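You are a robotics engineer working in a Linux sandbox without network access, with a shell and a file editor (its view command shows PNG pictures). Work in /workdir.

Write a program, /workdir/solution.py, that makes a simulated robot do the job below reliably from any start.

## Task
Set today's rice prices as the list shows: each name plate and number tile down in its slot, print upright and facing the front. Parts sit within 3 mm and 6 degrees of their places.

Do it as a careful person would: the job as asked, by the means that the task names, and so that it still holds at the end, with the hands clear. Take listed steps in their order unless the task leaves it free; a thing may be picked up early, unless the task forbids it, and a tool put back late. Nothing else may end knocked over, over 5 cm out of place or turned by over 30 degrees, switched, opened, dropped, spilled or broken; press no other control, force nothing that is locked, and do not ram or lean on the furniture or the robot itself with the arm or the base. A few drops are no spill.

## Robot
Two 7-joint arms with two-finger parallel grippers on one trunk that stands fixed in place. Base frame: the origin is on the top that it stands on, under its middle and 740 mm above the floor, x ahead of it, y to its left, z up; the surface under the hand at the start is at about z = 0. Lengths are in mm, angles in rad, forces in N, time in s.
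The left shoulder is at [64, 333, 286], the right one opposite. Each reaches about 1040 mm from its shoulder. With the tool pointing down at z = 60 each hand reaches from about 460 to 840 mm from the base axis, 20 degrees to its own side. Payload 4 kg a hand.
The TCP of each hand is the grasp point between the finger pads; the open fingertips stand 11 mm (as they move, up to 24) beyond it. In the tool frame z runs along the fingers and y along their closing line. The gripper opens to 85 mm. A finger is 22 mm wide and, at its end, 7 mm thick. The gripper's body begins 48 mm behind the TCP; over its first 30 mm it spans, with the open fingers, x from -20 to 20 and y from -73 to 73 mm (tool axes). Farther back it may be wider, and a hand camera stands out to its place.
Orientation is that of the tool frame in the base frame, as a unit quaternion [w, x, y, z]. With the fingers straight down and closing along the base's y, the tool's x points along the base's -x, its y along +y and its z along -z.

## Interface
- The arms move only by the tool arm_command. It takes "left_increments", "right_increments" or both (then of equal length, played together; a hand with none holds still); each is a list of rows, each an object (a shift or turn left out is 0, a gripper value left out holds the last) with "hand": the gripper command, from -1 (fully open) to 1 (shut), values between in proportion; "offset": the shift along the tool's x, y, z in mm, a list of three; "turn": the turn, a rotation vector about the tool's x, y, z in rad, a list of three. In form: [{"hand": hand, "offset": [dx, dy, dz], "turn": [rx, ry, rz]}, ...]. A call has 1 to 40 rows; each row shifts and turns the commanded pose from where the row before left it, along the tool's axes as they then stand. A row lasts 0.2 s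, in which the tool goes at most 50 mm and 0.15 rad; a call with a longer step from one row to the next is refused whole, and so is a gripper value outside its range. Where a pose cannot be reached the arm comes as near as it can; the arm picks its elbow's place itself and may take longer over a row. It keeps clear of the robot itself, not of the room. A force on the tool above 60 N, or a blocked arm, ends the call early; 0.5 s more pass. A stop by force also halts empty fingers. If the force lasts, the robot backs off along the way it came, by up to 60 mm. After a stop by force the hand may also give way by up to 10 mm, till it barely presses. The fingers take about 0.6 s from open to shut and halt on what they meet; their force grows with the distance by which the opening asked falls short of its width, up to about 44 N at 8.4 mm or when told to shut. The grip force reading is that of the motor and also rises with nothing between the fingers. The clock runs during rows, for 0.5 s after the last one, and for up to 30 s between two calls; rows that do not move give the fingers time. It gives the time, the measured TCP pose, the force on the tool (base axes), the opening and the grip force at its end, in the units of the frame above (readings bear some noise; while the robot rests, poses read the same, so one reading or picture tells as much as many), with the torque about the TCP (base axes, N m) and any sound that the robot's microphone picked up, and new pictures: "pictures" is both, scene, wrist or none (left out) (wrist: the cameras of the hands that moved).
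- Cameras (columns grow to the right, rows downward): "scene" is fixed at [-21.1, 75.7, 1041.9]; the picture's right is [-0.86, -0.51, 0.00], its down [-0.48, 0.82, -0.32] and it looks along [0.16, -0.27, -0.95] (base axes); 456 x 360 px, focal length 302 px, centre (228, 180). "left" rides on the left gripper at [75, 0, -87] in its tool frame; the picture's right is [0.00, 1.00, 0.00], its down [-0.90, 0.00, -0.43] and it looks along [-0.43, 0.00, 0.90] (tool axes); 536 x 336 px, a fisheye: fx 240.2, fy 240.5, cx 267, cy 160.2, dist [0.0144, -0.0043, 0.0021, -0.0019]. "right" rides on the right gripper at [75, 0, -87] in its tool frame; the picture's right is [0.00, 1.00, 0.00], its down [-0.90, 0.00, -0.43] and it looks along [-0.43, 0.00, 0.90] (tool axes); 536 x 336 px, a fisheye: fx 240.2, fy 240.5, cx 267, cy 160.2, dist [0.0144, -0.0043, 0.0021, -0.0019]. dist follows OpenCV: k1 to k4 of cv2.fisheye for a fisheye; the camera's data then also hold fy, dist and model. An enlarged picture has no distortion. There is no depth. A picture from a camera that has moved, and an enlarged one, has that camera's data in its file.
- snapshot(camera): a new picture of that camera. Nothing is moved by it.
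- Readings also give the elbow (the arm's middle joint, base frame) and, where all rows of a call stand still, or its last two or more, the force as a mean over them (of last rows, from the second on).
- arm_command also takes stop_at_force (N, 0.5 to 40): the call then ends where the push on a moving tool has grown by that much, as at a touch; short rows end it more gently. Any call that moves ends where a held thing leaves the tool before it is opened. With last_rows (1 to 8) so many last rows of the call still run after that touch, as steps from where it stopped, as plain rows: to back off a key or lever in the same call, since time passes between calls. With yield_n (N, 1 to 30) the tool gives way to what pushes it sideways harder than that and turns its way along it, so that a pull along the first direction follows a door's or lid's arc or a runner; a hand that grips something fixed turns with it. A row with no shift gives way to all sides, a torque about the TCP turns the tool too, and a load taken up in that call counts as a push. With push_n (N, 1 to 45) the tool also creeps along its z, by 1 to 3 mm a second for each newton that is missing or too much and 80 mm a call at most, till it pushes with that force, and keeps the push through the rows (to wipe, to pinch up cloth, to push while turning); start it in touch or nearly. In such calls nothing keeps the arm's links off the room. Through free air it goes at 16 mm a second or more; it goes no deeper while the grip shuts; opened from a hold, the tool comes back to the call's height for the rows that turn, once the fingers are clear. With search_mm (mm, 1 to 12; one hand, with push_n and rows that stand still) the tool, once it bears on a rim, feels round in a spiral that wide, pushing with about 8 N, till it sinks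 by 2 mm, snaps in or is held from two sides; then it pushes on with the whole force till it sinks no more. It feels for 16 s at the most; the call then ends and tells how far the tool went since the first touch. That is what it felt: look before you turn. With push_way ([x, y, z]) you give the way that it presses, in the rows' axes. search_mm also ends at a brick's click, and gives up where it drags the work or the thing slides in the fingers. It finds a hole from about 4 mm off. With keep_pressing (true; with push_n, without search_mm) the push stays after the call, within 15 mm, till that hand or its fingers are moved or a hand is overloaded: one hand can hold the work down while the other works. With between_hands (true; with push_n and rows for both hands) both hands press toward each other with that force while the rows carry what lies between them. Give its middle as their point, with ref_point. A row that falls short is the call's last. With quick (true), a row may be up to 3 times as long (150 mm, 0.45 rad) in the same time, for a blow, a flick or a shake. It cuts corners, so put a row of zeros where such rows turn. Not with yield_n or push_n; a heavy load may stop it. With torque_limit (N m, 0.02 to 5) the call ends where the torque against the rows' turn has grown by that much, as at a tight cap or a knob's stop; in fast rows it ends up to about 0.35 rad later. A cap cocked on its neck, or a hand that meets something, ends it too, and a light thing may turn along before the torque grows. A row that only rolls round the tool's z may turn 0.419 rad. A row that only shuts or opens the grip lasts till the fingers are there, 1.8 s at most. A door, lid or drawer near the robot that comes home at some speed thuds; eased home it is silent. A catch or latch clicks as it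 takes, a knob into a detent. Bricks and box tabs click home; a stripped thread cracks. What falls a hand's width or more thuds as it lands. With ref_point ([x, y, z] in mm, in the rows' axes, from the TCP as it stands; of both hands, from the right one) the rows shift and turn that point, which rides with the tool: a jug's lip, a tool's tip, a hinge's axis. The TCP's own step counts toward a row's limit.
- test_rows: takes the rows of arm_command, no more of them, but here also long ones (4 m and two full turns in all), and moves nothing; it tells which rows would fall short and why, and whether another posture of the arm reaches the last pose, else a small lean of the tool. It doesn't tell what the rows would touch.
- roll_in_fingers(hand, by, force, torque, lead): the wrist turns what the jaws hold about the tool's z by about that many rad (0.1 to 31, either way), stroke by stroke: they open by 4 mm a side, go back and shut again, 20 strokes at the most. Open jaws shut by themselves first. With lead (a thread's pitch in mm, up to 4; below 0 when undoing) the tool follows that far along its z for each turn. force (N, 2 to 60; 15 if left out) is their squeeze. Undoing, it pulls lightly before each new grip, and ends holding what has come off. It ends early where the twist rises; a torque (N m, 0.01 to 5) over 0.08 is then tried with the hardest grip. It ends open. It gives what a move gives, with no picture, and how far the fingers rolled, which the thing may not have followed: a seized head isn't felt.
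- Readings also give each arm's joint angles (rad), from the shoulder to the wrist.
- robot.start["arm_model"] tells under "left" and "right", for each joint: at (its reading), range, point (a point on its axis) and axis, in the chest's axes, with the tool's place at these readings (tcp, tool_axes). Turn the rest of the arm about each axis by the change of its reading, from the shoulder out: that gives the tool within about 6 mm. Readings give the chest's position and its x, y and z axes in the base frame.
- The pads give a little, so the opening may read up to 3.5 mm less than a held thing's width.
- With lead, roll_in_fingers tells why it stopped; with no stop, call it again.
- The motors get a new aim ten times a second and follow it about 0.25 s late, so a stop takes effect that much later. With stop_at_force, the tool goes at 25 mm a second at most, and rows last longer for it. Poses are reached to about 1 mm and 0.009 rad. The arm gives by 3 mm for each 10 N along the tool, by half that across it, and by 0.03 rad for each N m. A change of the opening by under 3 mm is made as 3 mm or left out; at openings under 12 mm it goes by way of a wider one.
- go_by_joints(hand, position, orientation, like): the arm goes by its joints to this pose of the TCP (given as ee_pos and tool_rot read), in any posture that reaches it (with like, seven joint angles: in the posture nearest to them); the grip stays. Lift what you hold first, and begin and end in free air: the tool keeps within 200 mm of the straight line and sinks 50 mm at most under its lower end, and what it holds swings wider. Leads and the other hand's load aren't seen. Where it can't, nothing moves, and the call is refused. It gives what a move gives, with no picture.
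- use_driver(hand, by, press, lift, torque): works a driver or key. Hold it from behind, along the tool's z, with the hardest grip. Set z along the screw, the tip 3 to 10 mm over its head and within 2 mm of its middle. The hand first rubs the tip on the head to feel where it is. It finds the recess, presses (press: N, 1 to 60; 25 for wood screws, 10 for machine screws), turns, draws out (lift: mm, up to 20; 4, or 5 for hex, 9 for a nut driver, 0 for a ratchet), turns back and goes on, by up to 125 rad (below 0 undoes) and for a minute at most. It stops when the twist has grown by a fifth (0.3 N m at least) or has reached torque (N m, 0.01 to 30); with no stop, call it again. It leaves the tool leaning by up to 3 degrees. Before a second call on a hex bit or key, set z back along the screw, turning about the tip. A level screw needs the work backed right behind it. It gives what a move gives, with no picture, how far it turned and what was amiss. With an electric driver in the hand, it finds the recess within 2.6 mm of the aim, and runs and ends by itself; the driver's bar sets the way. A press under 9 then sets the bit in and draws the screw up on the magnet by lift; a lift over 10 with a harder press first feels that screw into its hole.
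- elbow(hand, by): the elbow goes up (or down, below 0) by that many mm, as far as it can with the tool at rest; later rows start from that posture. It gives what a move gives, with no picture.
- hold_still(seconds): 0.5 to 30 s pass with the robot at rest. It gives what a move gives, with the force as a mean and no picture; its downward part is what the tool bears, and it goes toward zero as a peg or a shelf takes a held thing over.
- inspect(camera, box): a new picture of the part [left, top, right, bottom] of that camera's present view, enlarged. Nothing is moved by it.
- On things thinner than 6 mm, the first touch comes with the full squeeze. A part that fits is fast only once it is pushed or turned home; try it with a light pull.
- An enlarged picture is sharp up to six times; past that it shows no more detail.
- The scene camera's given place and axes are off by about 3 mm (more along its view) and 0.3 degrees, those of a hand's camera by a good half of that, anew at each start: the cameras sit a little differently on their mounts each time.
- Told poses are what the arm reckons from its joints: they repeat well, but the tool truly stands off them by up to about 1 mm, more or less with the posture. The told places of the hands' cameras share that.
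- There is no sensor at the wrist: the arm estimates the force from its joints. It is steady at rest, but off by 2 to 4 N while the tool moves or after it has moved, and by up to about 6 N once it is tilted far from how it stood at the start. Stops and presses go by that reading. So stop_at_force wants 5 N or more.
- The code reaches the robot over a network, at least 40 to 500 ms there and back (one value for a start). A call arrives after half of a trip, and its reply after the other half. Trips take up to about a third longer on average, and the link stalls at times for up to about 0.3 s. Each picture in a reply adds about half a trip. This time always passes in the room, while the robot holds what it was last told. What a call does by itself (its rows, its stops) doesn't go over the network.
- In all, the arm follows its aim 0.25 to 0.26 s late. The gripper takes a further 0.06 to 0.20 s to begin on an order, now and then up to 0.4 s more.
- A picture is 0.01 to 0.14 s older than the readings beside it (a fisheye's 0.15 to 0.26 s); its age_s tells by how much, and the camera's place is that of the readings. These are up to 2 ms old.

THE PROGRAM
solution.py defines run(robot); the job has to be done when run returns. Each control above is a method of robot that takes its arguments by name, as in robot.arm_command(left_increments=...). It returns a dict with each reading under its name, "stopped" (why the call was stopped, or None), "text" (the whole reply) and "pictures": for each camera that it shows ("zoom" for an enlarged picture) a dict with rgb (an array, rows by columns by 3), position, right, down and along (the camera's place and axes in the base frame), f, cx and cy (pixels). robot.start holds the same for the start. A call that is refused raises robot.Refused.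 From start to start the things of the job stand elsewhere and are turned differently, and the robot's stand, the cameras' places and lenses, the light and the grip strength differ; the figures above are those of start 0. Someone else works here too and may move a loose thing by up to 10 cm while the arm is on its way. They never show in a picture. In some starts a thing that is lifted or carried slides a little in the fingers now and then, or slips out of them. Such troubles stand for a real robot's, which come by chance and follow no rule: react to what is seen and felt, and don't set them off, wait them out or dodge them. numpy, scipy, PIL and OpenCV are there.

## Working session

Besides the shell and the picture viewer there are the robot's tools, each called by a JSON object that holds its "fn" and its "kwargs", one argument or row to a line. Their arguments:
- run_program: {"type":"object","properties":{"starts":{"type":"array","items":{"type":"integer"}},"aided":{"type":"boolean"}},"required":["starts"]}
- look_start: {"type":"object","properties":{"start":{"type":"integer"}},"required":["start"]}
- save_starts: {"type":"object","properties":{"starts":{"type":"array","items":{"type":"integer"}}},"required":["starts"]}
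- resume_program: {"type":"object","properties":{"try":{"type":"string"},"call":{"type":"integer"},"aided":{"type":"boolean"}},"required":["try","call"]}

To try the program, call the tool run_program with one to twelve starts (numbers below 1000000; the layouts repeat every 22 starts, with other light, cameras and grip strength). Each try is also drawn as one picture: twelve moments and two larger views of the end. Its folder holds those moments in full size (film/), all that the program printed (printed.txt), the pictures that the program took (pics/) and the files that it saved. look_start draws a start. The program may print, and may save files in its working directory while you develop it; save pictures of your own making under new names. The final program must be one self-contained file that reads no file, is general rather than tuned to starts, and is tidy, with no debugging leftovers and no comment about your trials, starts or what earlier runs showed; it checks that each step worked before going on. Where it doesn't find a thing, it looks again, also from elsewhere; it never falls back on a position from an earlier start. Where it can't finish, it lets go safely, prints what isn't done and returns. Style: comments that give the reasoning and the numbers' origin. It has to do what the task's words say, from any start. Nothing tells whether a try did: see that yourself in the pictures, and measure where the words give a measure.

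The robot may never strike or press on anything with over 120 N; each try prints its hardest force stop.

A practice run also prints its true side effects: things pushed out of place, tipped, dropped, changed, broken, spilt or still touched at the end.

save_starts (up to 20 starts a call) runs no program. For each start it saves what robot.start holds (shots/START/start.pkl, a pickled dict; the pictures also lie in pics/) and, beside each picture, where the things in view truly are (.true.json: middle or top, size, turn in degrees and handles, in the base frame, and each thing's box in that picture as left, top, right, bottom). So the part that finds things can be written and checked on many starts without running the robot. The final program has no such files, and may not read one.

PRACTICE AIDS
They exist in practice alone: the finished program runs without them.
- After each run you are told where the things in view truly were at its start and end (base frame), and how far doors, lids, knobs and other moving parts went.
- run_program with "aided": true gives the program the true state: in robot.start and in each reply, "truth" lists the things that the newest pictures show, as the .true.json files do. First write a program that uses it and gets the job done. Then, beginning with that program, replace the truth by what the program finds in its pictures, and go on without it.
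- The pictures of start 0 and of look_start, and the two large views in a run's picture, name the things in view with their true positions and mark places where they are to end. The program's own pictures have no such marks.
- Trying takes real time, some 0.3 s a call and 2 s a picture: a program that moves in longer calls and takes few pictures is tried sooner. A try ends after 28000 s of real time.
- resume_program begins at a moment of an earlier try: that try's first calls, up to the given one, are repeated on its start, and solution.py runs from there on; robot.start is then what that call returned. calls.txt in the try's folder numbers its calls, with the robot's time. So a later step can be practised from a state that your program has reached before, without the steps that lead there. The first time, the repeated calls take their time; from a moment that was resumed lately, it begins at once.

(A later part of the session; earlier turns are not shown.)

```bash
    mix = grid(np.r_[np.geomspace(0.06, 1.6, 24), np.geomspace(0.4, 1.3, 12)], (0, 0, 0.006, 0.015, 0.04))
    return tones(255 * np.minimum(mix[:, :1] * (linear + mix[:, 1:]), 1) ** (1 / 2.2))


TONE_LOW, TONE_STEP, TONE_BINS = np.array([2.2, -1.7, -1.5]), np.array([0.15, 0.05, 0.05]), (26, 70, 72)


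def tone_bins(tone):
    return tuple(np.moveaxis(np.clip((tone - TONE_LOW) / TONE_STEP, 0, np.array(TONE_BINS) - 1).astype(int), -1, 0))


def tone_density(samples, blur):
    """How often each tone occurs: a histogram, blurred by so many bins."""
    counts = np.bincount(np.ravel_multi_index(tone_bins(samples), TONE_BINS), minlength=np.prod(TONE_BINS))
    return gaussian_filter(counts.reshape(TONE_BINS).astype(np.float32) / max(len(samples), 1), blur)


def skin(kind, spacing):
    """Points on a piece's surface; their normals, as long as the area that each stands for; and
    which of them may bear print, whichever way up the piece is."""
    size = SIZE[kind]
    ticks = [((np.arange(count) + 0.5) / count - 0.5) * side for count, side in zip(np.ceil(size / spacing), size)]
    points, normals = [], []
    for axis, sign in itertools.product(range(3), (-1, 1)):
        face = grid(*[[sign * size[i] / 2] if i == axis else ticks[i] for i in range(3)])
        points.append(face)
        normals.append(np.tile(np.eye(3)[axis] * sign * size.prod() / size[axis] / len(face), (len(face), 1)))
    points = np.concatenate(points)
    inked = (np.abs(points[:, 0]) < PRINT_WIDTH[kind] / 2) & (np.abs(points[:, 2]) < HEIGHT / 2 - 4)
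    return points, np.concatenate(normals), inked


class Clue:
    """For each pixel of a picture the odds, from -1 to 1, that it shows a wanted piece rather than
    what should be there. usual holds the tone densities of the table and of each group of boxes."""

    def __init__(self, picture, groups, usual, wanted):
        self.picture = picture
        self.depth, labels = picture.render(groups)
        bins = tone_bins(picture.tones())
        # The small terms make a tone that fits neither count against the piece.
        odds = np.log((wanted[bins] + 3e-6) / (np.array(usual)[(np.maximum(labels, 0),) + bins] + 1e-5))
        self.odds = (np.clip(odds / 1.5, -1, 1) * (labels >= 0)).astype(np.float32)

    def at(self, points, odds=None):
        """The odds at these points, and which of them nothing known hides (with 4 mm of doubt)."""
        pixels = self.picture.project(points)
        seen = np.linalg.norm(points - self.picture.eye, axis=-1) < self.picture.read(pixels, self.depth) + 4
        return self.picture.read(pixels, self.odds if odds is None else odds) * seen, seen


def spots(clues, low, high, cell, count):
    """The places in a box of space on which the clues agree most, as (score, place)."""
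    places = grid(*[np.arange(a, b, cell) for a, b in zip(low, high)])
    total, views = np.zeros(len(places)), np.zeros(len(places))
    for clue in clues:
        blur = 4 * clue.picture.focal[0] / np.linalg.norm(places.mean(0) - clue.picture.eye)    # 4 mm, in px
        odds, seen = clue.at(places, cv2.GaussianBlur(np.maximum(clue.odds, -0.3), (0, 0), blur))
        total, views = total + odds, views + seen
    scores, found = total / np.sqrt(np.maximum(views, 2)), []
    while len(found) < count and scores.max() > 0.1:
        found.append((scores.max(), places[scores.argmax()]))
        scores[np.linalg.norm(places - found[-1][1], axis=1) < 45] = 0
    return found


def cover(clues, kind, middles, turns, spacing):
    """For pieces in these poses: the odds summed over their visible area, and that area."""
    points, normals, inked = skin(kind, spacing)
    places, facing = points @ turns.transpose(0, 2, 1) + middles[:, None], normals @ turns.transpose(0, 2, 1)
    total = visible = 0
    for clue in clues:
        odds, seen = clue.at(places)
        area = np.maximum((unit(clue.picture.eye - places) * facing).sum(-1), 0) * seen
        total = total + (area * np.where(inked, np.maximum(odds, 0), odds)).sum(1)    # print is no fault
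        visible = visible + area.sum(1)
    return total, visible


def lying(clues, kind, near):
    """Four poses near a place in which a piece covers the clues' odds best. Of 3000 random poses
    the best are kept and shaken, by ever less."""
    chance, children = np.random.default_rng(0), 60
    middles = near + chance.normal(size=(3000, 3)) * SIZE[kind].sum() / 12
    middles[:, 2] = np.abs(middles[:, 2])
    turns = Rotation.from_quat(chance.normal(size=(3000, 4)))
    best = np.argsort(-cover(clues, kind, middles, turns.as_matrix(), 12)[0])[:16]
    for step in np.geomspace(8, 0.7, 16):
        parents = np.repeat(best, children)
        shake = chance.normal(size=(len(parents), 2, 3)) * chance.random((len(parents), 2, 1)) * step
        shake[::children] = 0
        middles, turns = middles[parents] + shake[:, 0], Rotation.from_rotvec(shake[:, 1] / 20) * turns[parents]
        scores = cover(clues, kind, middles, turns.as_matrix(), 9 if step > 2 else 5)[0].reshape(-1, children)
        best = (np.arange(len(scores)) * children + scores.argmax(1))[np.argsort(-scores.max(1))]
        best = best[:max(4, len(best) - 1)]
    return [pose(middles[i], turns[i].as_rotvec()) for i in best]


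def against_flips(picture, kind, frame, others):
    """For each of the FLIPS, how many 1 mm rows of the face in view speak against it. The print
    reaches from 8 below the front's middle to 20 above it, and all else is blank."""
    toward = unit(apply(inverse(frame), picture.eye))[1]
    against = np.zeros(4)
    if abs(toward) < 0.25:
        return against
    half = SIZE[kind][0] / 2 - 4
    for z in np.r_[-19:-12, -5:6, 13:20]:
        points = apply(frame, grid(np.arange(-half, half + 1), [np.sign(toward) * THICK / 2], [z]))
        if picture.sees(points, others).all():
            # Print is lighter or darker than both ends of its row; a shadow's edge is not.
            light = gaussian_filter1d(picture.tone_at(points)[:, 0], 0.7)
            inked = max(light.max() - light[[0, -1]].max(), light[[0, -1]].min() - light.min()) > 0.25
            for number, flip in enumerate(FLIPS):
                against[number] += inked != (toward * flip[1, 1] < 0 and z * flip[2, 2] > -8)
    return against


EOF
rm -f src/e_robot.py src/f_job.py; ls src
```

```text
a_geom.py
b_arm.py
c_pic.py
d_fit.py
e_loose.py
z_dev.py
```

```bash
cd /workdir && ls -la . src old/src_v1 exp && wc -l src/*.py old/src_v1/*.py && cat build.sh && cat src/a_geom.py
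```

```text
.:
total 186272
drwxr-xr-x 11 agent agent      4096 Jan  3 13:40 .
drwxr-xr-x 22 root  root       4096 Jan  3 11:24 ..
drwxr-xr-x  2 agent agent      4096 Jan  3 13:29 __pycache__
-rw-r--r--  1 agent agent       826 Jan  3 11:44 base.py
-rw-r--r--  1 agent agent       897 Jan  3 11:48 boardfit.pkl
-rw-r--r--  1 agent agent      3362 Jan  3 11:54 boards.pkl
-rwxr-xr-x  1 agent agent       106 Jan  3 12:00 build.sh
-rw-r--r--  1 agent agent      1363 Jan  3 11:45 cam.py
-rw-r--r--  1 agent agent 190523865 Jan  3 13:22 cases.pkl
-rw-r--r--  1 agent agent      2322 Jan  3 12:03 dev.py
drwxr-xr-x  2 agent agent      4096 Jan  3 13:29 exp
-rw-r--r--  1 agent agent      1458 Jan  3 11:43 mont.py
drwxr-xr-x  3 agent agent      4096 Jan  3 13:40 old
drwxr-xr-x  2 agent agent      4096 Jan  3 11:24 pics
drwxr-xr-x 23 agent agent      4096 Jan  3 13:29 runs
-rw-r--r--  1 agent agent       757 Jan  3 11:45 sheet.py
drwxr-xr-x 22 agent agent      4096 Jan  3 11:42 shots
-rw-r--r--  1 agent agent     64757 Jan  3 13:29 solution.py
drwxr-xr-x  2 agent agent      4096 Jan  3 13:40 src
drwxr-xr-x  3 agent agent      4096 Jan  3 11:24 start0
-rw-r--r--  1 agent agent       971 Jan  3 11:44 t1.py
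-rw-r--r--  1 agent agent       504 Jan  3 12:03 t10.py
-rw-r--r--  1 agent agent       264 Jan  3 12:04 t11.py
-rw-r--r--  1 agent agent      2070 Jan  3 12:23 t12.py
-rw-r--r--  1 agent agent       456 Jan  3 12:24 t13.py
-rw-r--r--  1 agent agent      1888 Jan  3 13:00 t14.py
-rw-r--r--  1 agent agent      2524 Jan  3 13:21 t15.py
-rw-r--r--  1 agent agent       362 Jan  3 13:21 t16.py
-rw-r--r--  1 agent agent      1742 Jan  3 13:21 t17.py
-rw-r--r--  1 agent agent       810 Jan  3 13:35 t18.py
-rw-r--r--  1 agent agent       974 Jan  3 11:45 t2.py
-rw-r--r--  1 agent agent      3355 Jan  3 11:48 t3.py
-rw-r--r--  1 agent agent      1653 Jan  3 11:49 t4.py
-rw-r--r--  1 agent agent       603 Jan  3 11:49 t5.py
-rw-r--r--  1 agent agent       694 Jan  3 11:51 t6.py
-rw-r--r--  1 agent agent      1360 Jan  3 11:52 t7.py
-rw-r--r--  1 agent agent       653 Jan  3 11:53 t8.py
-rw-r--r--  1 agent agent      2120 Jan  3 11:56 t9.py
drwxr-xr-x  2 agent agent      4096 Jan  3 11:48 view

exp:
total 28
drwxr-xr-x  2 agent agent 4096 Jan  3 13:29 .
drwxr-xr-x 11 agent agent 4096 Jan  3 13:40 ..
-rw-r--r--  1 agent agent 3445 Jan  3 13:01 drops.py
-rw-r--r--  1 agent agent 7047 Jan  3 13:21 loose.py
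-rw-r--r--  1 agent agent 1712 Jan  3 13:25 shape.py
-rw-r--r--  1 agent agent  847 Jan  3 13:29 shape2.py

old/src_v1:
total 80
drwxr-xr-x 2 agent agent  4096 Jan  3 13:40 .
drwxr-xr-x 3 agent agent  4096 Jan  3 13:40 ..
-rw-r--r-- 1 agent agent  4069 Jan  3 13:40 a_geom.py
-rw-r--r-- 1 agent agent 10669 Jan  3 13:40 b_arm.py
-rw-r--r-- 1 agent agent  5565 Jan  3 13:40 c_pic.py
-rw-r--r-- 1 agent agent 14980 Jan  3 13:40 d_fit.py
-rw-r--r-- 1 agent agent  5390 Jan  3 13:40 e_robot.py
-rw-r--r-- 1 agent agent 19976 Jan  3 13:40 f_job.py
-rw-r--r-- 1 agent agent  3261 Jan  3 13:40 z_dev.py

src:
total 68
drwxr-xr-x  2 agent agent  4096 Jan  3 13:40 .
drwxr-xr-x 11 agent agent  4096 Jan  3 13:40 ..
-rw-r--r--  1 agent agent  7174 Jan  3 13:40 a_geom.py
-rw-r--r--  1 agent agent 13102 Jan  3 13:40 b_arm.py
-rw-r--r--  1 agent agent  6150 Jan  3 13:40 c_pic.py
-rw-r--r--  1 agent agent 14706 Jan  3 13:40 d_fit.py
-rw-r--r--  1 agent agent  6684 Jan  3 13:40 e_loose.py
-rw-r--r--  1 agent agent  3261 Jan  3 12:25 z_dev.py
   188 src/a_geom.py
   226 src/b_arm.py
   118 src/c_pic.py
   252 src/d_fit.py
   123 src/e_loose.py
    49 src/z_dev.py
   120 old/src_v1/a_geom.py
   183 old/src_v1/b_arm.py
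   105 old/src_v1/c_pic.py
   266 old/src_v1/d_fit.py
   110 old/src_v1/e_robot.py
   359 old/src_v1/f_job.py
    49 old/src_v1/z_dev.py
  2148 total
#!/bin/bash
cd /workdir; cat src/[a-y]_*.py src/z_dev.py > solution.py; python3 -m py_compile solution.py
"""Set the rice prices: read the list, then move each plate and tile from its holder to its slot.

The list's cells have the colours of the pieces that they ask for. Each piece is pinched by its
faces, carried upright and lowered into its slot, with a look before and after each of these steps.
One that slips out is searched for, picked up as it lies and, if need be, passed to the other hand.

Lengths are in mm and angles in rad. A pose is a 4x4 matrix in the base frame. Board, holders,
list and pieces all have x to the right as seen from their front, y to their back and z up.
"""
import itertools

import cv2
import numpy as np
from scipy.ndimage import gaussian_filter, gaussian_filter1d
from scipy.optimize import least_squares, linear_sum_assignment
from scipy.spatial.transform import Rotation

HANDS = ("left", "right")
UP = np.array([0.0, 0.0, 1.0])


class Trouble(Exception):
    """A step did not work; the text says what was seen or felt."""


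class NoWay(Trouble):
    """No posture or path was found, and nothing was moved."""


# ---------------------------------------------------------------------------- poses and boxes
def pose(at=(0, 0, 0), turn=(0, 0, 0)):
    """The pose with this place and this rotation vector."""
    result = np.eye(4)
    result[:3, :3] = Rotation.from_rotvec(np.array(turn, float)).as_matrix()
    result[:3, 3] = at
    return result


def pose_of_axes(at, x, y, z):
    result = np.eye(4)
    result[:3] = np.column_stack([x, y, z, at])
    return result


def flat_pose(x, y, yaw):
    return pose((x, y, 0), (0, 0, yaw))


def yaw_of(frame):
    return np.arctan2(frame[1, 0], frame[0, 0])


def raised(frame, by):
    return pose((0, 0, by)) @ frame


def backed(tool, by):
    """The tool drawn back along its fingers."""
    return tool @ pose((0, 0, -by))


def nudged(frame, change):
    """The pose shifted along and turned about its own axes."""
    return frame @ pose(change[:3], change[3:])


def inverse(frame):
    return np.linalg.inv(frame)


def apply(frame, points):
    return np.asarray(points, float) @ frame[:3, :3].T + frame[:3, 3]


def turn_of(frame):
    return Rotation.from_matrix(frame[:3, :3]).as_rotvec()


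def gap(one, other):
    """The distance and the angle between two poses."""
    step = inverse(one) @ other
    return np.linalg.norm(step[:3, 3]), np.linalg.norm(turn_of(step))


def close_to(one, other, distance, angle):
    return np.all(np.array(gap(one, other)) < (distance, angle))


def unit(vectors):
    return vectors / np.maximum(np.linalg.norm(vectors, axis=-1, keepdims=True), 1e-9)


def direction(bearing, dip):
    """The unit vector with this bearing that points this far below the level, in degrees."""
    bearing, dip = np.radians([bearing, dip])
    return np.array([np.cos(bearing) * np.cos(dip), np.sin(bearing) * np.cos(dip), -np.sin(dip)])


def ramp(values, zero, one):
    return np.clip((values - zero) / (one - zero), 0, 1).astype(np.float32)


def grid(*axes):
    return np.stack(np.meshgrid(*axes, indexing="ij"), -1).reshape(-1, len(axes)).astype(float)


def block(foot, size):
    """A box, as (pose of its middle, half sizes), that stands on the pose foot."""
    return foot @ pose((0, 0, size[2] / 2)), np.array(size, float) / 2


def placed(frame, boxes):
    return [(frame @ middle, half) for middle, half in boxes]


def grown(boxes, by):
    return [(middle, half + by) for middle, half in boxes]


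def shell(boxes, spacing):
    """Points on the boxes' surfaces, corners included, at most spacing apart."""
    points = []
    for middle, half in boxes:
        lattice = grid(*[np.linspace(-1, 1, int(2 * size / spacing) + 2) for size in half])
        points.append(apply(middle, lattice[np.abs(lattice).max(1) == 1] * half))
    return np.concatenate(points)


def outside(points, boxes):
    """How far each point lies outside the nearest box; below 0 within one."""
    least = np.full(points.shape[:-1], np.inf)
    for middle, half in boxes:
        beyond = np.abs((points - middle[:3, 3]) @ middle[:3, :3]) - half
        least = np.minimum(least, np.linalg.norm(np.maximum(beyond, 0), axis=-1) + np.minimum(beyond.max(-1), 0))
    return least


def nearby(boxes, point, radius):
    return [box for box in boxes if outside(point, [box]) < radius]


# ---------------------------------------------------------------------------- the things
# All sizes were measured in enlarged pictures of the hand cameras. A piece's frame is at its middle.
THICK, HEIGHT = 7.0, 56.0
SIZE = {"plate": np.array([100.0, THICK, HEIGHT]), "tile": np.array([40.0, THICK, HEIGHT])}
PRINT_WIDTH = {"plate": 82.0, "tile": 20.0}
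# A box looks the same after these half turns; only the print tells them apart.
FLIPS = [pose(turn=np.pi * np.array(axis)) for axis in ((0, 0, 0), (0, 0, 1), (0, 1, 0), (1, 0, 0))]

SOCKET = 12.0                        # depth of a slot; its 2 mm lead-in catches a piece 2.4 mm off
STEP_RUN, BOARD_WIDTH = 46.0, 248.0
TREADS = [((step - 1.5) * STEP_RUN, 22.0 + 24.0 * step) for step in range(4)]    # as (y, z)
# The slots, from the low step up and from left to right, as (kind, pose of the piece).
SLOTS = [(kind, pose((x, y, z + HEIGHT / 2)))
         for y, z in TREADS for kind, x in (("plate", -56.5), ("tile", 36.5), ("tile", 90.5))]
STEP_BOXES = [block(pose((0, y, 0)), (BOARD_WIDTH, STEP_RUN, z)) for y, z in TREADS]
RIM_BOXES = [block(raised(slot, -HEIGHT / 2), (SIZE[kind][0] + 9.3, THICK + 8.9, SOCKET)) for kind, slot in SLOTS]

# A holder is a base with rows of sockets, in which the pieces' feet stand 20 above the table.
BASES = {"plate": (242.0, 110.0, 18.0), "tile": (210.0, 144.0, 18.0)}
SEAT_ROWS = {"plate": ((-60, 60), (-28, 28)), "tile": ((-70, 0, 70), (-50, 0, 50))}
SEATS = {kind: [pose((x, y, 20 + HEIGHT / 2)) for y in ys for x in xs] for kind, (xs, ys) in SEAT_ROWS.items()}
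SEAT_BOXES = {kind: [block(raised(seat, -2 - HEIGHT / 2), (SIZE[kind][0] + 11, THICK + 10.4, SOCKET))
                     for seat in seats] for kind, seats in SEATS.items()}

# The list is a 420 x 300 sheet that leans back by 30 degrees on two ribs and a base plate. Its
# cells, as (left, right, bottom, top) on the sheet, come in the order of SLOTS.
SHEET = pose((0, -96, 86), (-np.radians(30.5), 0, 0))
CELLS = [(left, right, 15 + 65 * row, 68 + 65 * row)
         for row in range(4) for left, right in ((-126, 44), (65, 120), (133, 188))]
LIST_BOXES = [block(SHEET @ pose((0, 3, 0)), (420, 6, 300)), block(pose(), (348, 202, 4))]
LIST_BOXES += [block(pose((x, 5, 0)), (10, 190, 86)) for x in (-120, 120)]

BODIES = {"board": STEP_BOXES + RIM_BOXES, "list": LIST_BOXES}
BODIES.update({kind: [block(pose(), size)] + SEAT_BOXES[kind] for kind, size in BASES.items()})
SOCKETS = {("board", number): slot for number, slot in enumerate(SLOTS)}
SOCKETS.update({(kind, number): (kind, seat) for kind in SEATS for number, seat in enumerate(SEATS[kind])})
CLUTTER_TOP = 95.0                   # the cartons, 90 high, are the tallest things that are not modelled


def piece_box(frame, kind):
    return frame, SIZE[kind] / 2


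def on_sheet(points):
    return apply(SHEET, np.insert(np.array(points, float), 1, 0, axis=-1))
```

```bash
cd /workdir && cat src/b_arm.py src/c_pic.py
```

```text
# ---------------------------------------------------------------------------- the arms
def turn_about(axis, angles):
    """One rotation matrix for each angle (Rodrigues' formula)."""
    cross = np.cross(np.eye(3), axis)
    angles = angles[:, None, None]
    return np.eye(3) + np.sin(angles) * cross + (1 - np.cos(angles)) * (cross @ cross)


def fingertip(opening):
    """How far the fingertips stand beyond the TCP: they ride on 57 mm links, 11 when open, 24 when shut."""
    return np.sqrt(57 ** 2 - (opening / 2 - 5.7) ** 2) - 32.6


def hand_boxes(opening):
    """The hand's shape in the tool frame, as the other hand's camera shows it."""
    inner, tip = opening / 2, fingertip(opening)
    boxes = [block(pose((0, 0, -98)), (40, 80, 50)), block(pose((0, 0, -155)), (76, 76, 60)),    # palm and wrist
             block(pose((81, 0, -118)), (34, 34, 40)), block(pose((-42, 0, -119)), (32, 34, 40))]    # cameras
    knuckle = np.array([56 + 0.04 * opening, -62 - 0.25 * opening])
    links = (((inner + 23, tip - 48), knuckle, 28), ((inner + 9, tip - 46), (13, -74), 40), ((31, -80), knuckle, 14))
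    for side in (-1, 1):
        boxes += [block(pose((0, side * (inner + 3.5), tip - 38)), (22, 7, 38)),
                  block(pose((0, side * (inner + 9.5), tip - 41)), (20, 6, 34)),
                  block(pose((0, side * (inner + 15), tip - 56)), (28, 28, 17))]
        for one, other, width in links:
            (y, z), (run, rise) = np.add(one, other) / 2, np.subtract(other, one)
            boxes.append((pose((0, side * y, z), (np.arctan2(-side * run, rise), 0, 0)),
                          np.array([width, 13, np.hypot(run, rise) + 12]) / 2))
    return boxes


# For quick checks, balls (x, y, z, radius) in the tool frame cover the same shape and the arm's end.
WRIST_BALLS = np.array([(0, 0, -255, 48), (0, 0, -205, 46), (0, 0, -160, 46), (52, 22, -165, 30), (52, -22, -165, 30)])
HAND_BALLS = np.r_[WRIST_BALLS, [(0, 0, -112, 44), (84, 0, -103, 28), (50, 0, -112, 22), (-42, 0, -99, 27),
                                 (0, 48, -70, 19), (0, -48, -70, 19), (0, 0, -70, 26)]].astype(float)


def finger_balls(opening):
    inner, tip = opening / 2, fingertip(opening)
    return np.array([ball for side in (-1, 1) for ball in
                     ((0, side * (inner + 14), tip - 52, 23), (0, side * (inner + 5), tip - 14, 17))])


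# The trunk's mast leans back from the base's origin and carries a head.
MAST_BALLS = np.array([(0, 0, 30, 50), (40, 0, 105, 40), (-40, 0, 105, 45), (-120, -15, 820, 115)]
                      + [(-160 * t, 0, 120 + 590 * t, 30) for t in np.linspace(0, 1, 15)], float)


class Arm:
    """Kinematics from robot.start["arm_model"]. With all joints at zero the arm stands straight
    up, and its axes are z, y, z, y, z, y, z: a shoulder, an elbow and a wrist."""

    def __init__(self, name, start):
        model = start["arm_model"][name]
        self.name = name
        self.low, self.high = np.array(model["range"]).T
        chain = pose_of_axes(start["chest position"], *start["chest axes"])
        axes, points = [], []
        for axis, point, reading in zip(unit(np.array(model["axis"])), np.array(model["point"]), model["at"]):
            axes.append(chain[:3, :3] @ axis)
            points.append(apply(chain, point))
            chain = chain @ pose(point, -reading * axis) @ pose(-point)
        self.axes, self.points = np.array(axes), np.array(points)
        self.tool = chain @ pose_of_axes(model["tcp"], *model["tool_axes"])
        self.signs = np.sign(self.axes.sum(1))
        self.shoulder, elbow, wrist = self.points[[1, 3, 5]]
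        self.upper, self.fore = elbow[2] - self.shoulder[2], wrist[2] - elbow[2]
        self.hand_length = self.tool[2, 3] - wrist[2]
        # The links are about 46 thick, and their housings bulge at the joints.
        self.column = np.array([(*self.points[0, :2], z, 47 + 13 * ramp(z, 160, 280)) for z in range(30, 290, 25)])
        self.links = [(2, self.shoulder + UP * self.upper * t, r) for t, r in
                      ((0.2, 56), (0.36, 50), (0.52, 48), (0.68, 52), (0.84, 60), (1, 66))]
        self.links += [(4, elbow + UP * self.fore * t, r) for t, r in
                       ((0.22, 60), (0.42, 50), (0.62, 48), (0.82, 52), (1, 58))]

    def chain(self, joints):
        """For each posture the motion of each link from the zero posture, and the tool's pose."""
        moved = np.tile(np.eye(4), (len(joints), 1, 1))
        motions = [moved]
        for axis, point, angles in zip(self.axes, self.points, joints.T):
            step = np.tile(np.eye(4), (len(joints), 1, 1))
            step[:, :3, :3] = turn_about(axis, angles)
            step[:, :3, 3] = point - step[:, :3, :3] @ point
            moved = moved @ step
            motions.append(moved)
        return motions, moved @ self.tool

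    def tool_at(self, joints):
        return self.chain(np.array([joints], float))[1][0]

    def balls(self, joints, tool_balls):
        """The middles (postures, balls, 3) and the radii of the balls that cover the moving links."""
        motions, tools = self.chain(joints)
        links = [motions[link][:, :3, :3] @ point + motions[link][:, :3, 3] for link, point, _ in self.links]
        hand = tool_balls[:, :3] @ tools[:, :3, :3].transpose(0, 2, 1) + tools[:, None, :3, 3]
        radii = np.r_[[radius for _, _, radius in self.links], tool_balls[:, 3]]
        return np.concatenate([np.stack(links, 1), hand], 1), radii

    def follow(self, joints, target, rounds=8):
        """Bring each posture to the target by the least joint motion; tells which got there."""
        joints = joints.copy()
        for _ in range(rounds):
            motions, tools = self.chain(joints)
            axes = np.stack([m[:, :3, :3] @ a for m, a in zip(motions, self.axes)], 1)
            points = np.stack([m[:, :3, :3] @ p + m[:, :3, 3] for m, p in zip(motions, self.points)], 1)
            # A lever of 300 makes shifts and turns weigh alike.
            jacobian = np.concatenate([np.cross(axes, tools[:, None, :3, 3] - points) / 300, axes], 2)
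            turn = Rotation.from_matrix(target[:3, :3] @ tools[:, :3, :3].transpose(0, 2, 1)).as_rotvec()
            error = np.c_[(target[:3, 3] - tools[:, :3, 3]) / 300, turn]
            normal = jacobian.transpose(0, 2, 1) @ jacobian + 1e-4 * np.eye(6)
            joints += np.clip((jacobian @ np.linalg.solve(normal, error[..., None]))[..., 0], -0.3, 0.3)
        return joints, np.linalg.norm(error, axis=1) < 2e-3

    def postures(self, target):
        """Postures that reach the target with the elbow up or to a side and the wrist either way.
        The closed form leaves out the few mm by which the axes miss each other; follow mends that."""
        reach = target[:3, 3] - self.hand_length * target[:3, 2] - self.shoulder
        bend = (reach @ reach - self.upper ** 2 - self.fore ** 2) / (2 * self.upper * self.fore)
        if not np.cos(self.high[3]) < bend < 1:
            return np.zeros((0, 7))
        q4 = np.arccos(bend)
        q3 = np.linspace(-1.65, 1.65, 23)
        q3 = q3[np.abs(self.fore * np.sin(q4) * np.sin(q3)) < np.hypot(*reach[:2])]
        ahead, aside = self.fore * np.sin(q4) * np.array([np.cos(q3), np.sin(q3)])
        out = np.sqrt(reach[0] ** 2 + reach[1] ** 2 - aside ** 2)
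        q2 = np.arctan2(out, reach[2]) - np.arctan2(ahead, self.upper + self.fore * bend)
        q1 = np.arctan2(reach[1], reach[0]) - np.arctan2(aside, out)
        joints = np.column_stack([q1, q2, q3, q4 + 0 * q3, 0 * q3, 0 * q3, 0 * q3])
        rest = self.chain(joints * self.signs)[0][4][:, :3, :3].transpose(0, 2, 1) \
            @ target[:3, :3] @ self.tool[:3, :3].T
        joints[:, 4] = np.arctan2(rest[:, 1, 2], rest[:, 0, 2])
        joints[:, 5] = np.arccos(np.clip(rest[:, 2, 2], -1, 1))
        joints[:, 6] = np.arctan2(rest[:, 2, 1], -rest[:, 2, 0])
        flipped = joints * (1, 1, 1, 1, 1, -1, 1) + (0, 0, 0, 0, np.pi, 0, np.pi)
        joints, there = self.follow(np.r_[joints, flipped] * self.signs, target)
        joints = (joints[there] + np.pi) % (2 * np.pi) - np.pi
        return joints[self.margin(joints) > 0.03]

    def margin(self, joints):
        return np.minimum(joints - self.low, self.high - joints).min(-1)

    def strain(self, joints):
        """A cost that grows near a joint's end, a straight elbow or wrist, and with a low elbow."""
        near_end = np.maximum(0.35 - np.minimum(joints - self.low, self.high - joints), 0) / 0.35
        straight = np.maximum(0.6 - joints[:, 3], 0) / 0.6 + 0.5 * np.maximum(0.3 - np.abs(joints[:, 5]), 0) / 0.3
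        return 4 * (near_end ** 2).sum(1) + 4 * straight ** 2 + 0.5 * joints[:, 2] ** 2


class Room:
    """What one arm has to keep clear of: boxes, balls (the mast and the other arm), the table's
    clutter, the bounds of the work in x and y, and postures in which it has met something."""

    def __init__(self, arm, boxes, balls, bounds, blocked):
        self.arm, self.boxes, self.balls, self.bounds, self.blocked = arm, boxes, balls, bounds, blocked

    def clearance(self, joints, load=None):
        """The least free distance for each posture. On the way, load gives the balls of the fingers
        and what they hold. Without it the hand is at work, close to things by design, and only the
        arm is checked against those."""
        middles, radii = self.arm.balls(joints, HAND_BALLS if load is None else np.r_[HAND_BALLS, load])
        links = len(self.arm.links)
        arm = slice(links + len(WRIST_BALLS) if load is None else None)

        def between(some, others, other_radii):
            apart = np.linalg.norm(middles[:, some, None] - others[..., None, :, :], axis=-1)
            return (apart - other_radii - radii[some, None]).min((1, 2))

        # A hand at work may go below the clutter's top; a load is carried just above it.
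        floor = np.full(len(radii), CLUTTER_TOP)
        floor[links + 2:] = 0 if load is None else CLUTTER_TOP - 20
        inside = np.minimum(middles[..., :2] - self.bounds[0], self.bounds[1] - middles[..., :2]).min(2)
        free = [(middles[..., 2] - radii - floor).min(1), (inside - radii).min(1),
                (outside(middles[:, arm], self.boxes) - radii[arm]).min(1),
                between(slice(None), self.balls[:, :3], self.balls[:, 3]),
                between(slice(links - 2, None), self.arm.column[:, :3], self.arm.column[:, 3]),
                between(slice(links, None), middles[:, :5], radii[:5])]
        free += [200 * (np.abs(joints - posture).max(1) - 0.3) for posture in self.blocked]
        return np.min(free, axis=0)

    def way(self, begin, end, load):
        """Postures from begin to end between which the joints can go straight: at once, by a raised
        middle, or else as two random trees find them (RRT-connect)."""
        ends = np.array([begin, end])
        at_ends = self.clearance(ends, load)

        def is_open(*nodes):
            joints = np.concatenate([np.linspace(one, other, int(np.abs(other - one).max() / 0.04) + 2)
                                     for one, other in zip(nodes, nodes[1:])])
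            # 12 mm to spare; near an end that has less, the demand grows by 30 mm for each rad.
            demand = (at_ends - 3 + 30 * np.abs(joints[:, None] - ends).max(2)).min(1)
            return np.all(self.clearance(joints, load) >= np.minimum(demand, 12))

        if is_open(begin, end):
            return [begin, end]
        middle = ends.mean(0)
        for rise in (30, 60, 100, 150):
            (via,), (there,) = self.arm.follow(middle[None], raised(self.arm.tool_at(middle), rise))
            if there and self.arm.margin(via) > 0.05 and is_open(begin, via, end):
                return [begin, via, end]
        chance = np.random.default_rng(0)
        low = np.maximum(ends.min(0) - 0.8, self.arm.low + 0.08)
        high = np.minimum(ends.max(0) + 0.8, self.arm.high - 0.08)
        trees = [[[begin]], [[end]]]     # each node is kept as the whole way from its root

        def nearest(tree, joints):
            return min(tree, key=lambda way: np.abs(way[-1] - joints).sum())

        for attempt in range(1500):
            growing, other = trees[attempt % 2], trees[1 - attempt % 2]
            aim = chance.uniform(low, high)
            way = nearest(growing, aim)
            node = way[-1] + (aim - way[-1]) * min(1, chance.uniform(0.1, 0.7) / np.abs(aim - way[-1]).max())
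            if not is_open(way[-1], node):
                continue
            growing.append(way + [node])
            rest = nearest(other, node)
            if is_open(node, rest[-1]):
                whole = (growing[-1] + rest[::-1])[::1 if attempt % 2 == 0 else -1]
                short = [0]
                while short[-1] < len(whole) - 1:
                    short.append(next((k for k in range(len(whole) - 1, short[-1] + 1, -1)
                                       if is_open(whole[short[-1]], whole[k])), short[-1] + 1))
                return [whole[k] for k in short]
        raise NoWay(f"the {self.arm.name} arm finds no free way")


# ---------------------------------------------------------------------------- pictures
WOOD = np.array([4.9, 0.25, 0.45], np.float32)    # the table top's usual tone


def tones(rgb):
    """Brightness, redness and yellowness as logarithms, so that shade and colour cast only shift
    them. The 12 keeps the grain of dark pixels out."""
    red, green, blue = np.moveaxis(np.log(np.asarray(rgb, np.float32) + 12), -1, 0)
    return np.stack([(red + green + blue) / 3, red - green, green - blue], -1)


def colour_cast(rgb):
    """What a camera adds to all tones. The table top, which fills most of a view, is the grey card."""
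    off = tones(rgb[::2, ::2]).reshape(-1, 3) - WOOD
    wood = off[np.all(np.abs(off) < (0.7, 0.22, 0.32), axis=1)]
    return np.median(wood, axis=0) if len(wood) > 400 else np.zeros(3, np.float32)


def crossing(box, eye, rays):
    """How far from the eye each ray enters the box; infinite where it misses."""
    middle, half = box
    origin, rays = (eye - middle[:3, 3]) @ middle[:3, :3], rays @ middle[:3, :3] + 1e-12
    one, other = (-half - origin) / rays, (half - origin) / rays
    enter, leave = np.minimum(one, other).max(-1), np.maximum(one, other).min(-1)
    return np.where((enter < leave) & (leave > 0), enter, np.inf)


class Picture:
    """A picture with its camera. mount corrects the told camera pose, in the camera's own axes.
    boxes and balls cover the robot, which hides what is behind it."""

    def __init__(self, data, mount=np.eye(4), cast=0.0, boxes=(), balls=()):
        self.data, self.cast, self.boxes, self.balls = data, cast, list(boxes), balls
        self.rgb = np.asarray(data["rgb"], np.float32)
        self.told = pose_of_axes(data["position"], data["right"], data["down"], data["along"])
        self.told[:3, :3] = Rotation.from_matrix(self.told[:3, :3]).as_matrix()
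        self.camera = self.told @ mount
        self.eye = self.camera[:3, 3]
        self.focal = np.array([data["f"], data.get("fy", data["f"])])
        self.centre = np.array([data["cx"], data["cy"]])
        self.size = np.array(self.rgb.shape[1::-1])
        self.fisheye = data.get("model") == "fisheye"

    def tones(self):
        return tones(cv2.GaussianBlur(self.rgb, (0, 0), 0.7)) - self.cast

    def bend(self, angle):
        return 1 + sum(k * angle ** (2 * i + 2) for i, k in enumerate(self.data["dist"]))

    def project(self, points, camera=None):
        seen = apply(inverse(self.camera if camera is None else camera), points)
        if self.fisheye:
            radius = np.maximum(np.linalg.norm(seen[..., :2], axis=-1, keepdims=True), 1e-9)
            angle = np.minimum(np.arctan2(radius, seen[..., 2:]), 1.5)
            return seen[..., :2] / radius * angle * self.bend(angle) * self.focal + self.centre
        return seen[..., :2] / np.maximum(seen[..., 2:], 1e-3) * self.focal + self.centre

    def rays(self, pixels):
        """Unit directions in the base frame."""
        flat = (np.asarray(pixels, float) - self.centre) / self.focal
        along = np.ones(flat.shape[:-1] + (1,))
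        if self.fisheye:
            radius = np.maximum(np.linalg.norm(flat, axis=-1, keepdims=True), 1e-9)
            angle = radius / self.bend(radius / self.bend(radius))
            flat, along = flat / radius * np.sin(angle), np.cos(angle)
        return unit(np.concatenate([flat, along], -1)) @ self.camera[:3, :3].T

    def shows(self, pixels):
        inside = ((pixels >= 1) & (pixels <= self.size - 2)).all(-1)
        if self.fisheye:    # the lens's image circle ends about 1.1 rad off its axis
            inside &= np.linalg.norm((pixels - self.centre) / self.focal, axis=-1) < 1.08
        return inside

    def read(self, pixels, layer=None):
        """The colours (or the values of a layer of the picture's size) at these pixels."""
        layer = self.rgb if layer is None else layer
        flat = np.clip(pixels, -10, 10000).astype(np.float32).reshape(-1, 2)
        rows = np.resize(flat, (len(flat) // 1000 + 1, 1000, 2))    # remap takes no very long row
        values = cv2.remap(layer, rows, None, cv2.INTER_LINEAR)
        return values.reshape(-1, *layer.shape[2:])[:len(flat)].reshape(pixels.shape[:-1] + layer.shape[2:])

    def tone_at(self, points):
        return tones(self.read(self.project(points))) - self.cast

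    def depth(self, rays, boxes, balls=()):
        """How far each ray goes till it meets one of the boxes or balls."""
        depth = np.full(len(rays), np.inf)

        def grazing(middle, radius):
            toward = middle - self.eye
            along = rays @ toward
            return np.flatnonzero((toward @ toward - along ** 2 < radius ** 2) & (along > -radius)), along

        for box in boxes:
            near, _ = grazing(box[0][:3, 3], np.linalg.norm(box[1]))
            depth[near] = np.minimum(depth[near], crossing(box, self.eye, rays[near]))
        for ball in balls:
            near, along = grazing(ball[:3], ball[3])
            depth[near] = np.minimum(depth[near], along[near])
        return depth

    def sees(self, points, boxes=()):
        """Which points lie in the picture with nothing between them and the camera. Boxes are taken
        0.1 smaller, so that their own surface counts as seen."""
        depth = self.depth(unit(points - self.eye), grown(boxes, -0.1) + self.boxes, self.balls)
        return self.shows(self.project(points)) & (depth > np.linalg.norm(points - self.eye, axis=-1) - 0.1)

    def render(self, groups=()):
        """For each pixel the distance to what it should show, and what that is: 0 for the table,
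        1 and up for these groups of boxes, -1 for the robot or nothing."""
        pixels = grid(np.arange(self.size[1]), np.arange(self.size[0]))[:, ::-1]
        rays = self.rays(pixels)
        depths = [self.depth(rays, self.boxes, self.balls), self.eye[2] / np.maximum(-rays[:, 2], 0.05)]
        depths = np.array(depths + [self.depth(rays, boxes) for boxes in groups], np.float32)
        labels = np.where(self.shows(pixels), depths.argmin(0) - 1, -1)
        return depths.min(0).reshape(self.size[::-1]), labels.reshape(self.size[::-1])
```

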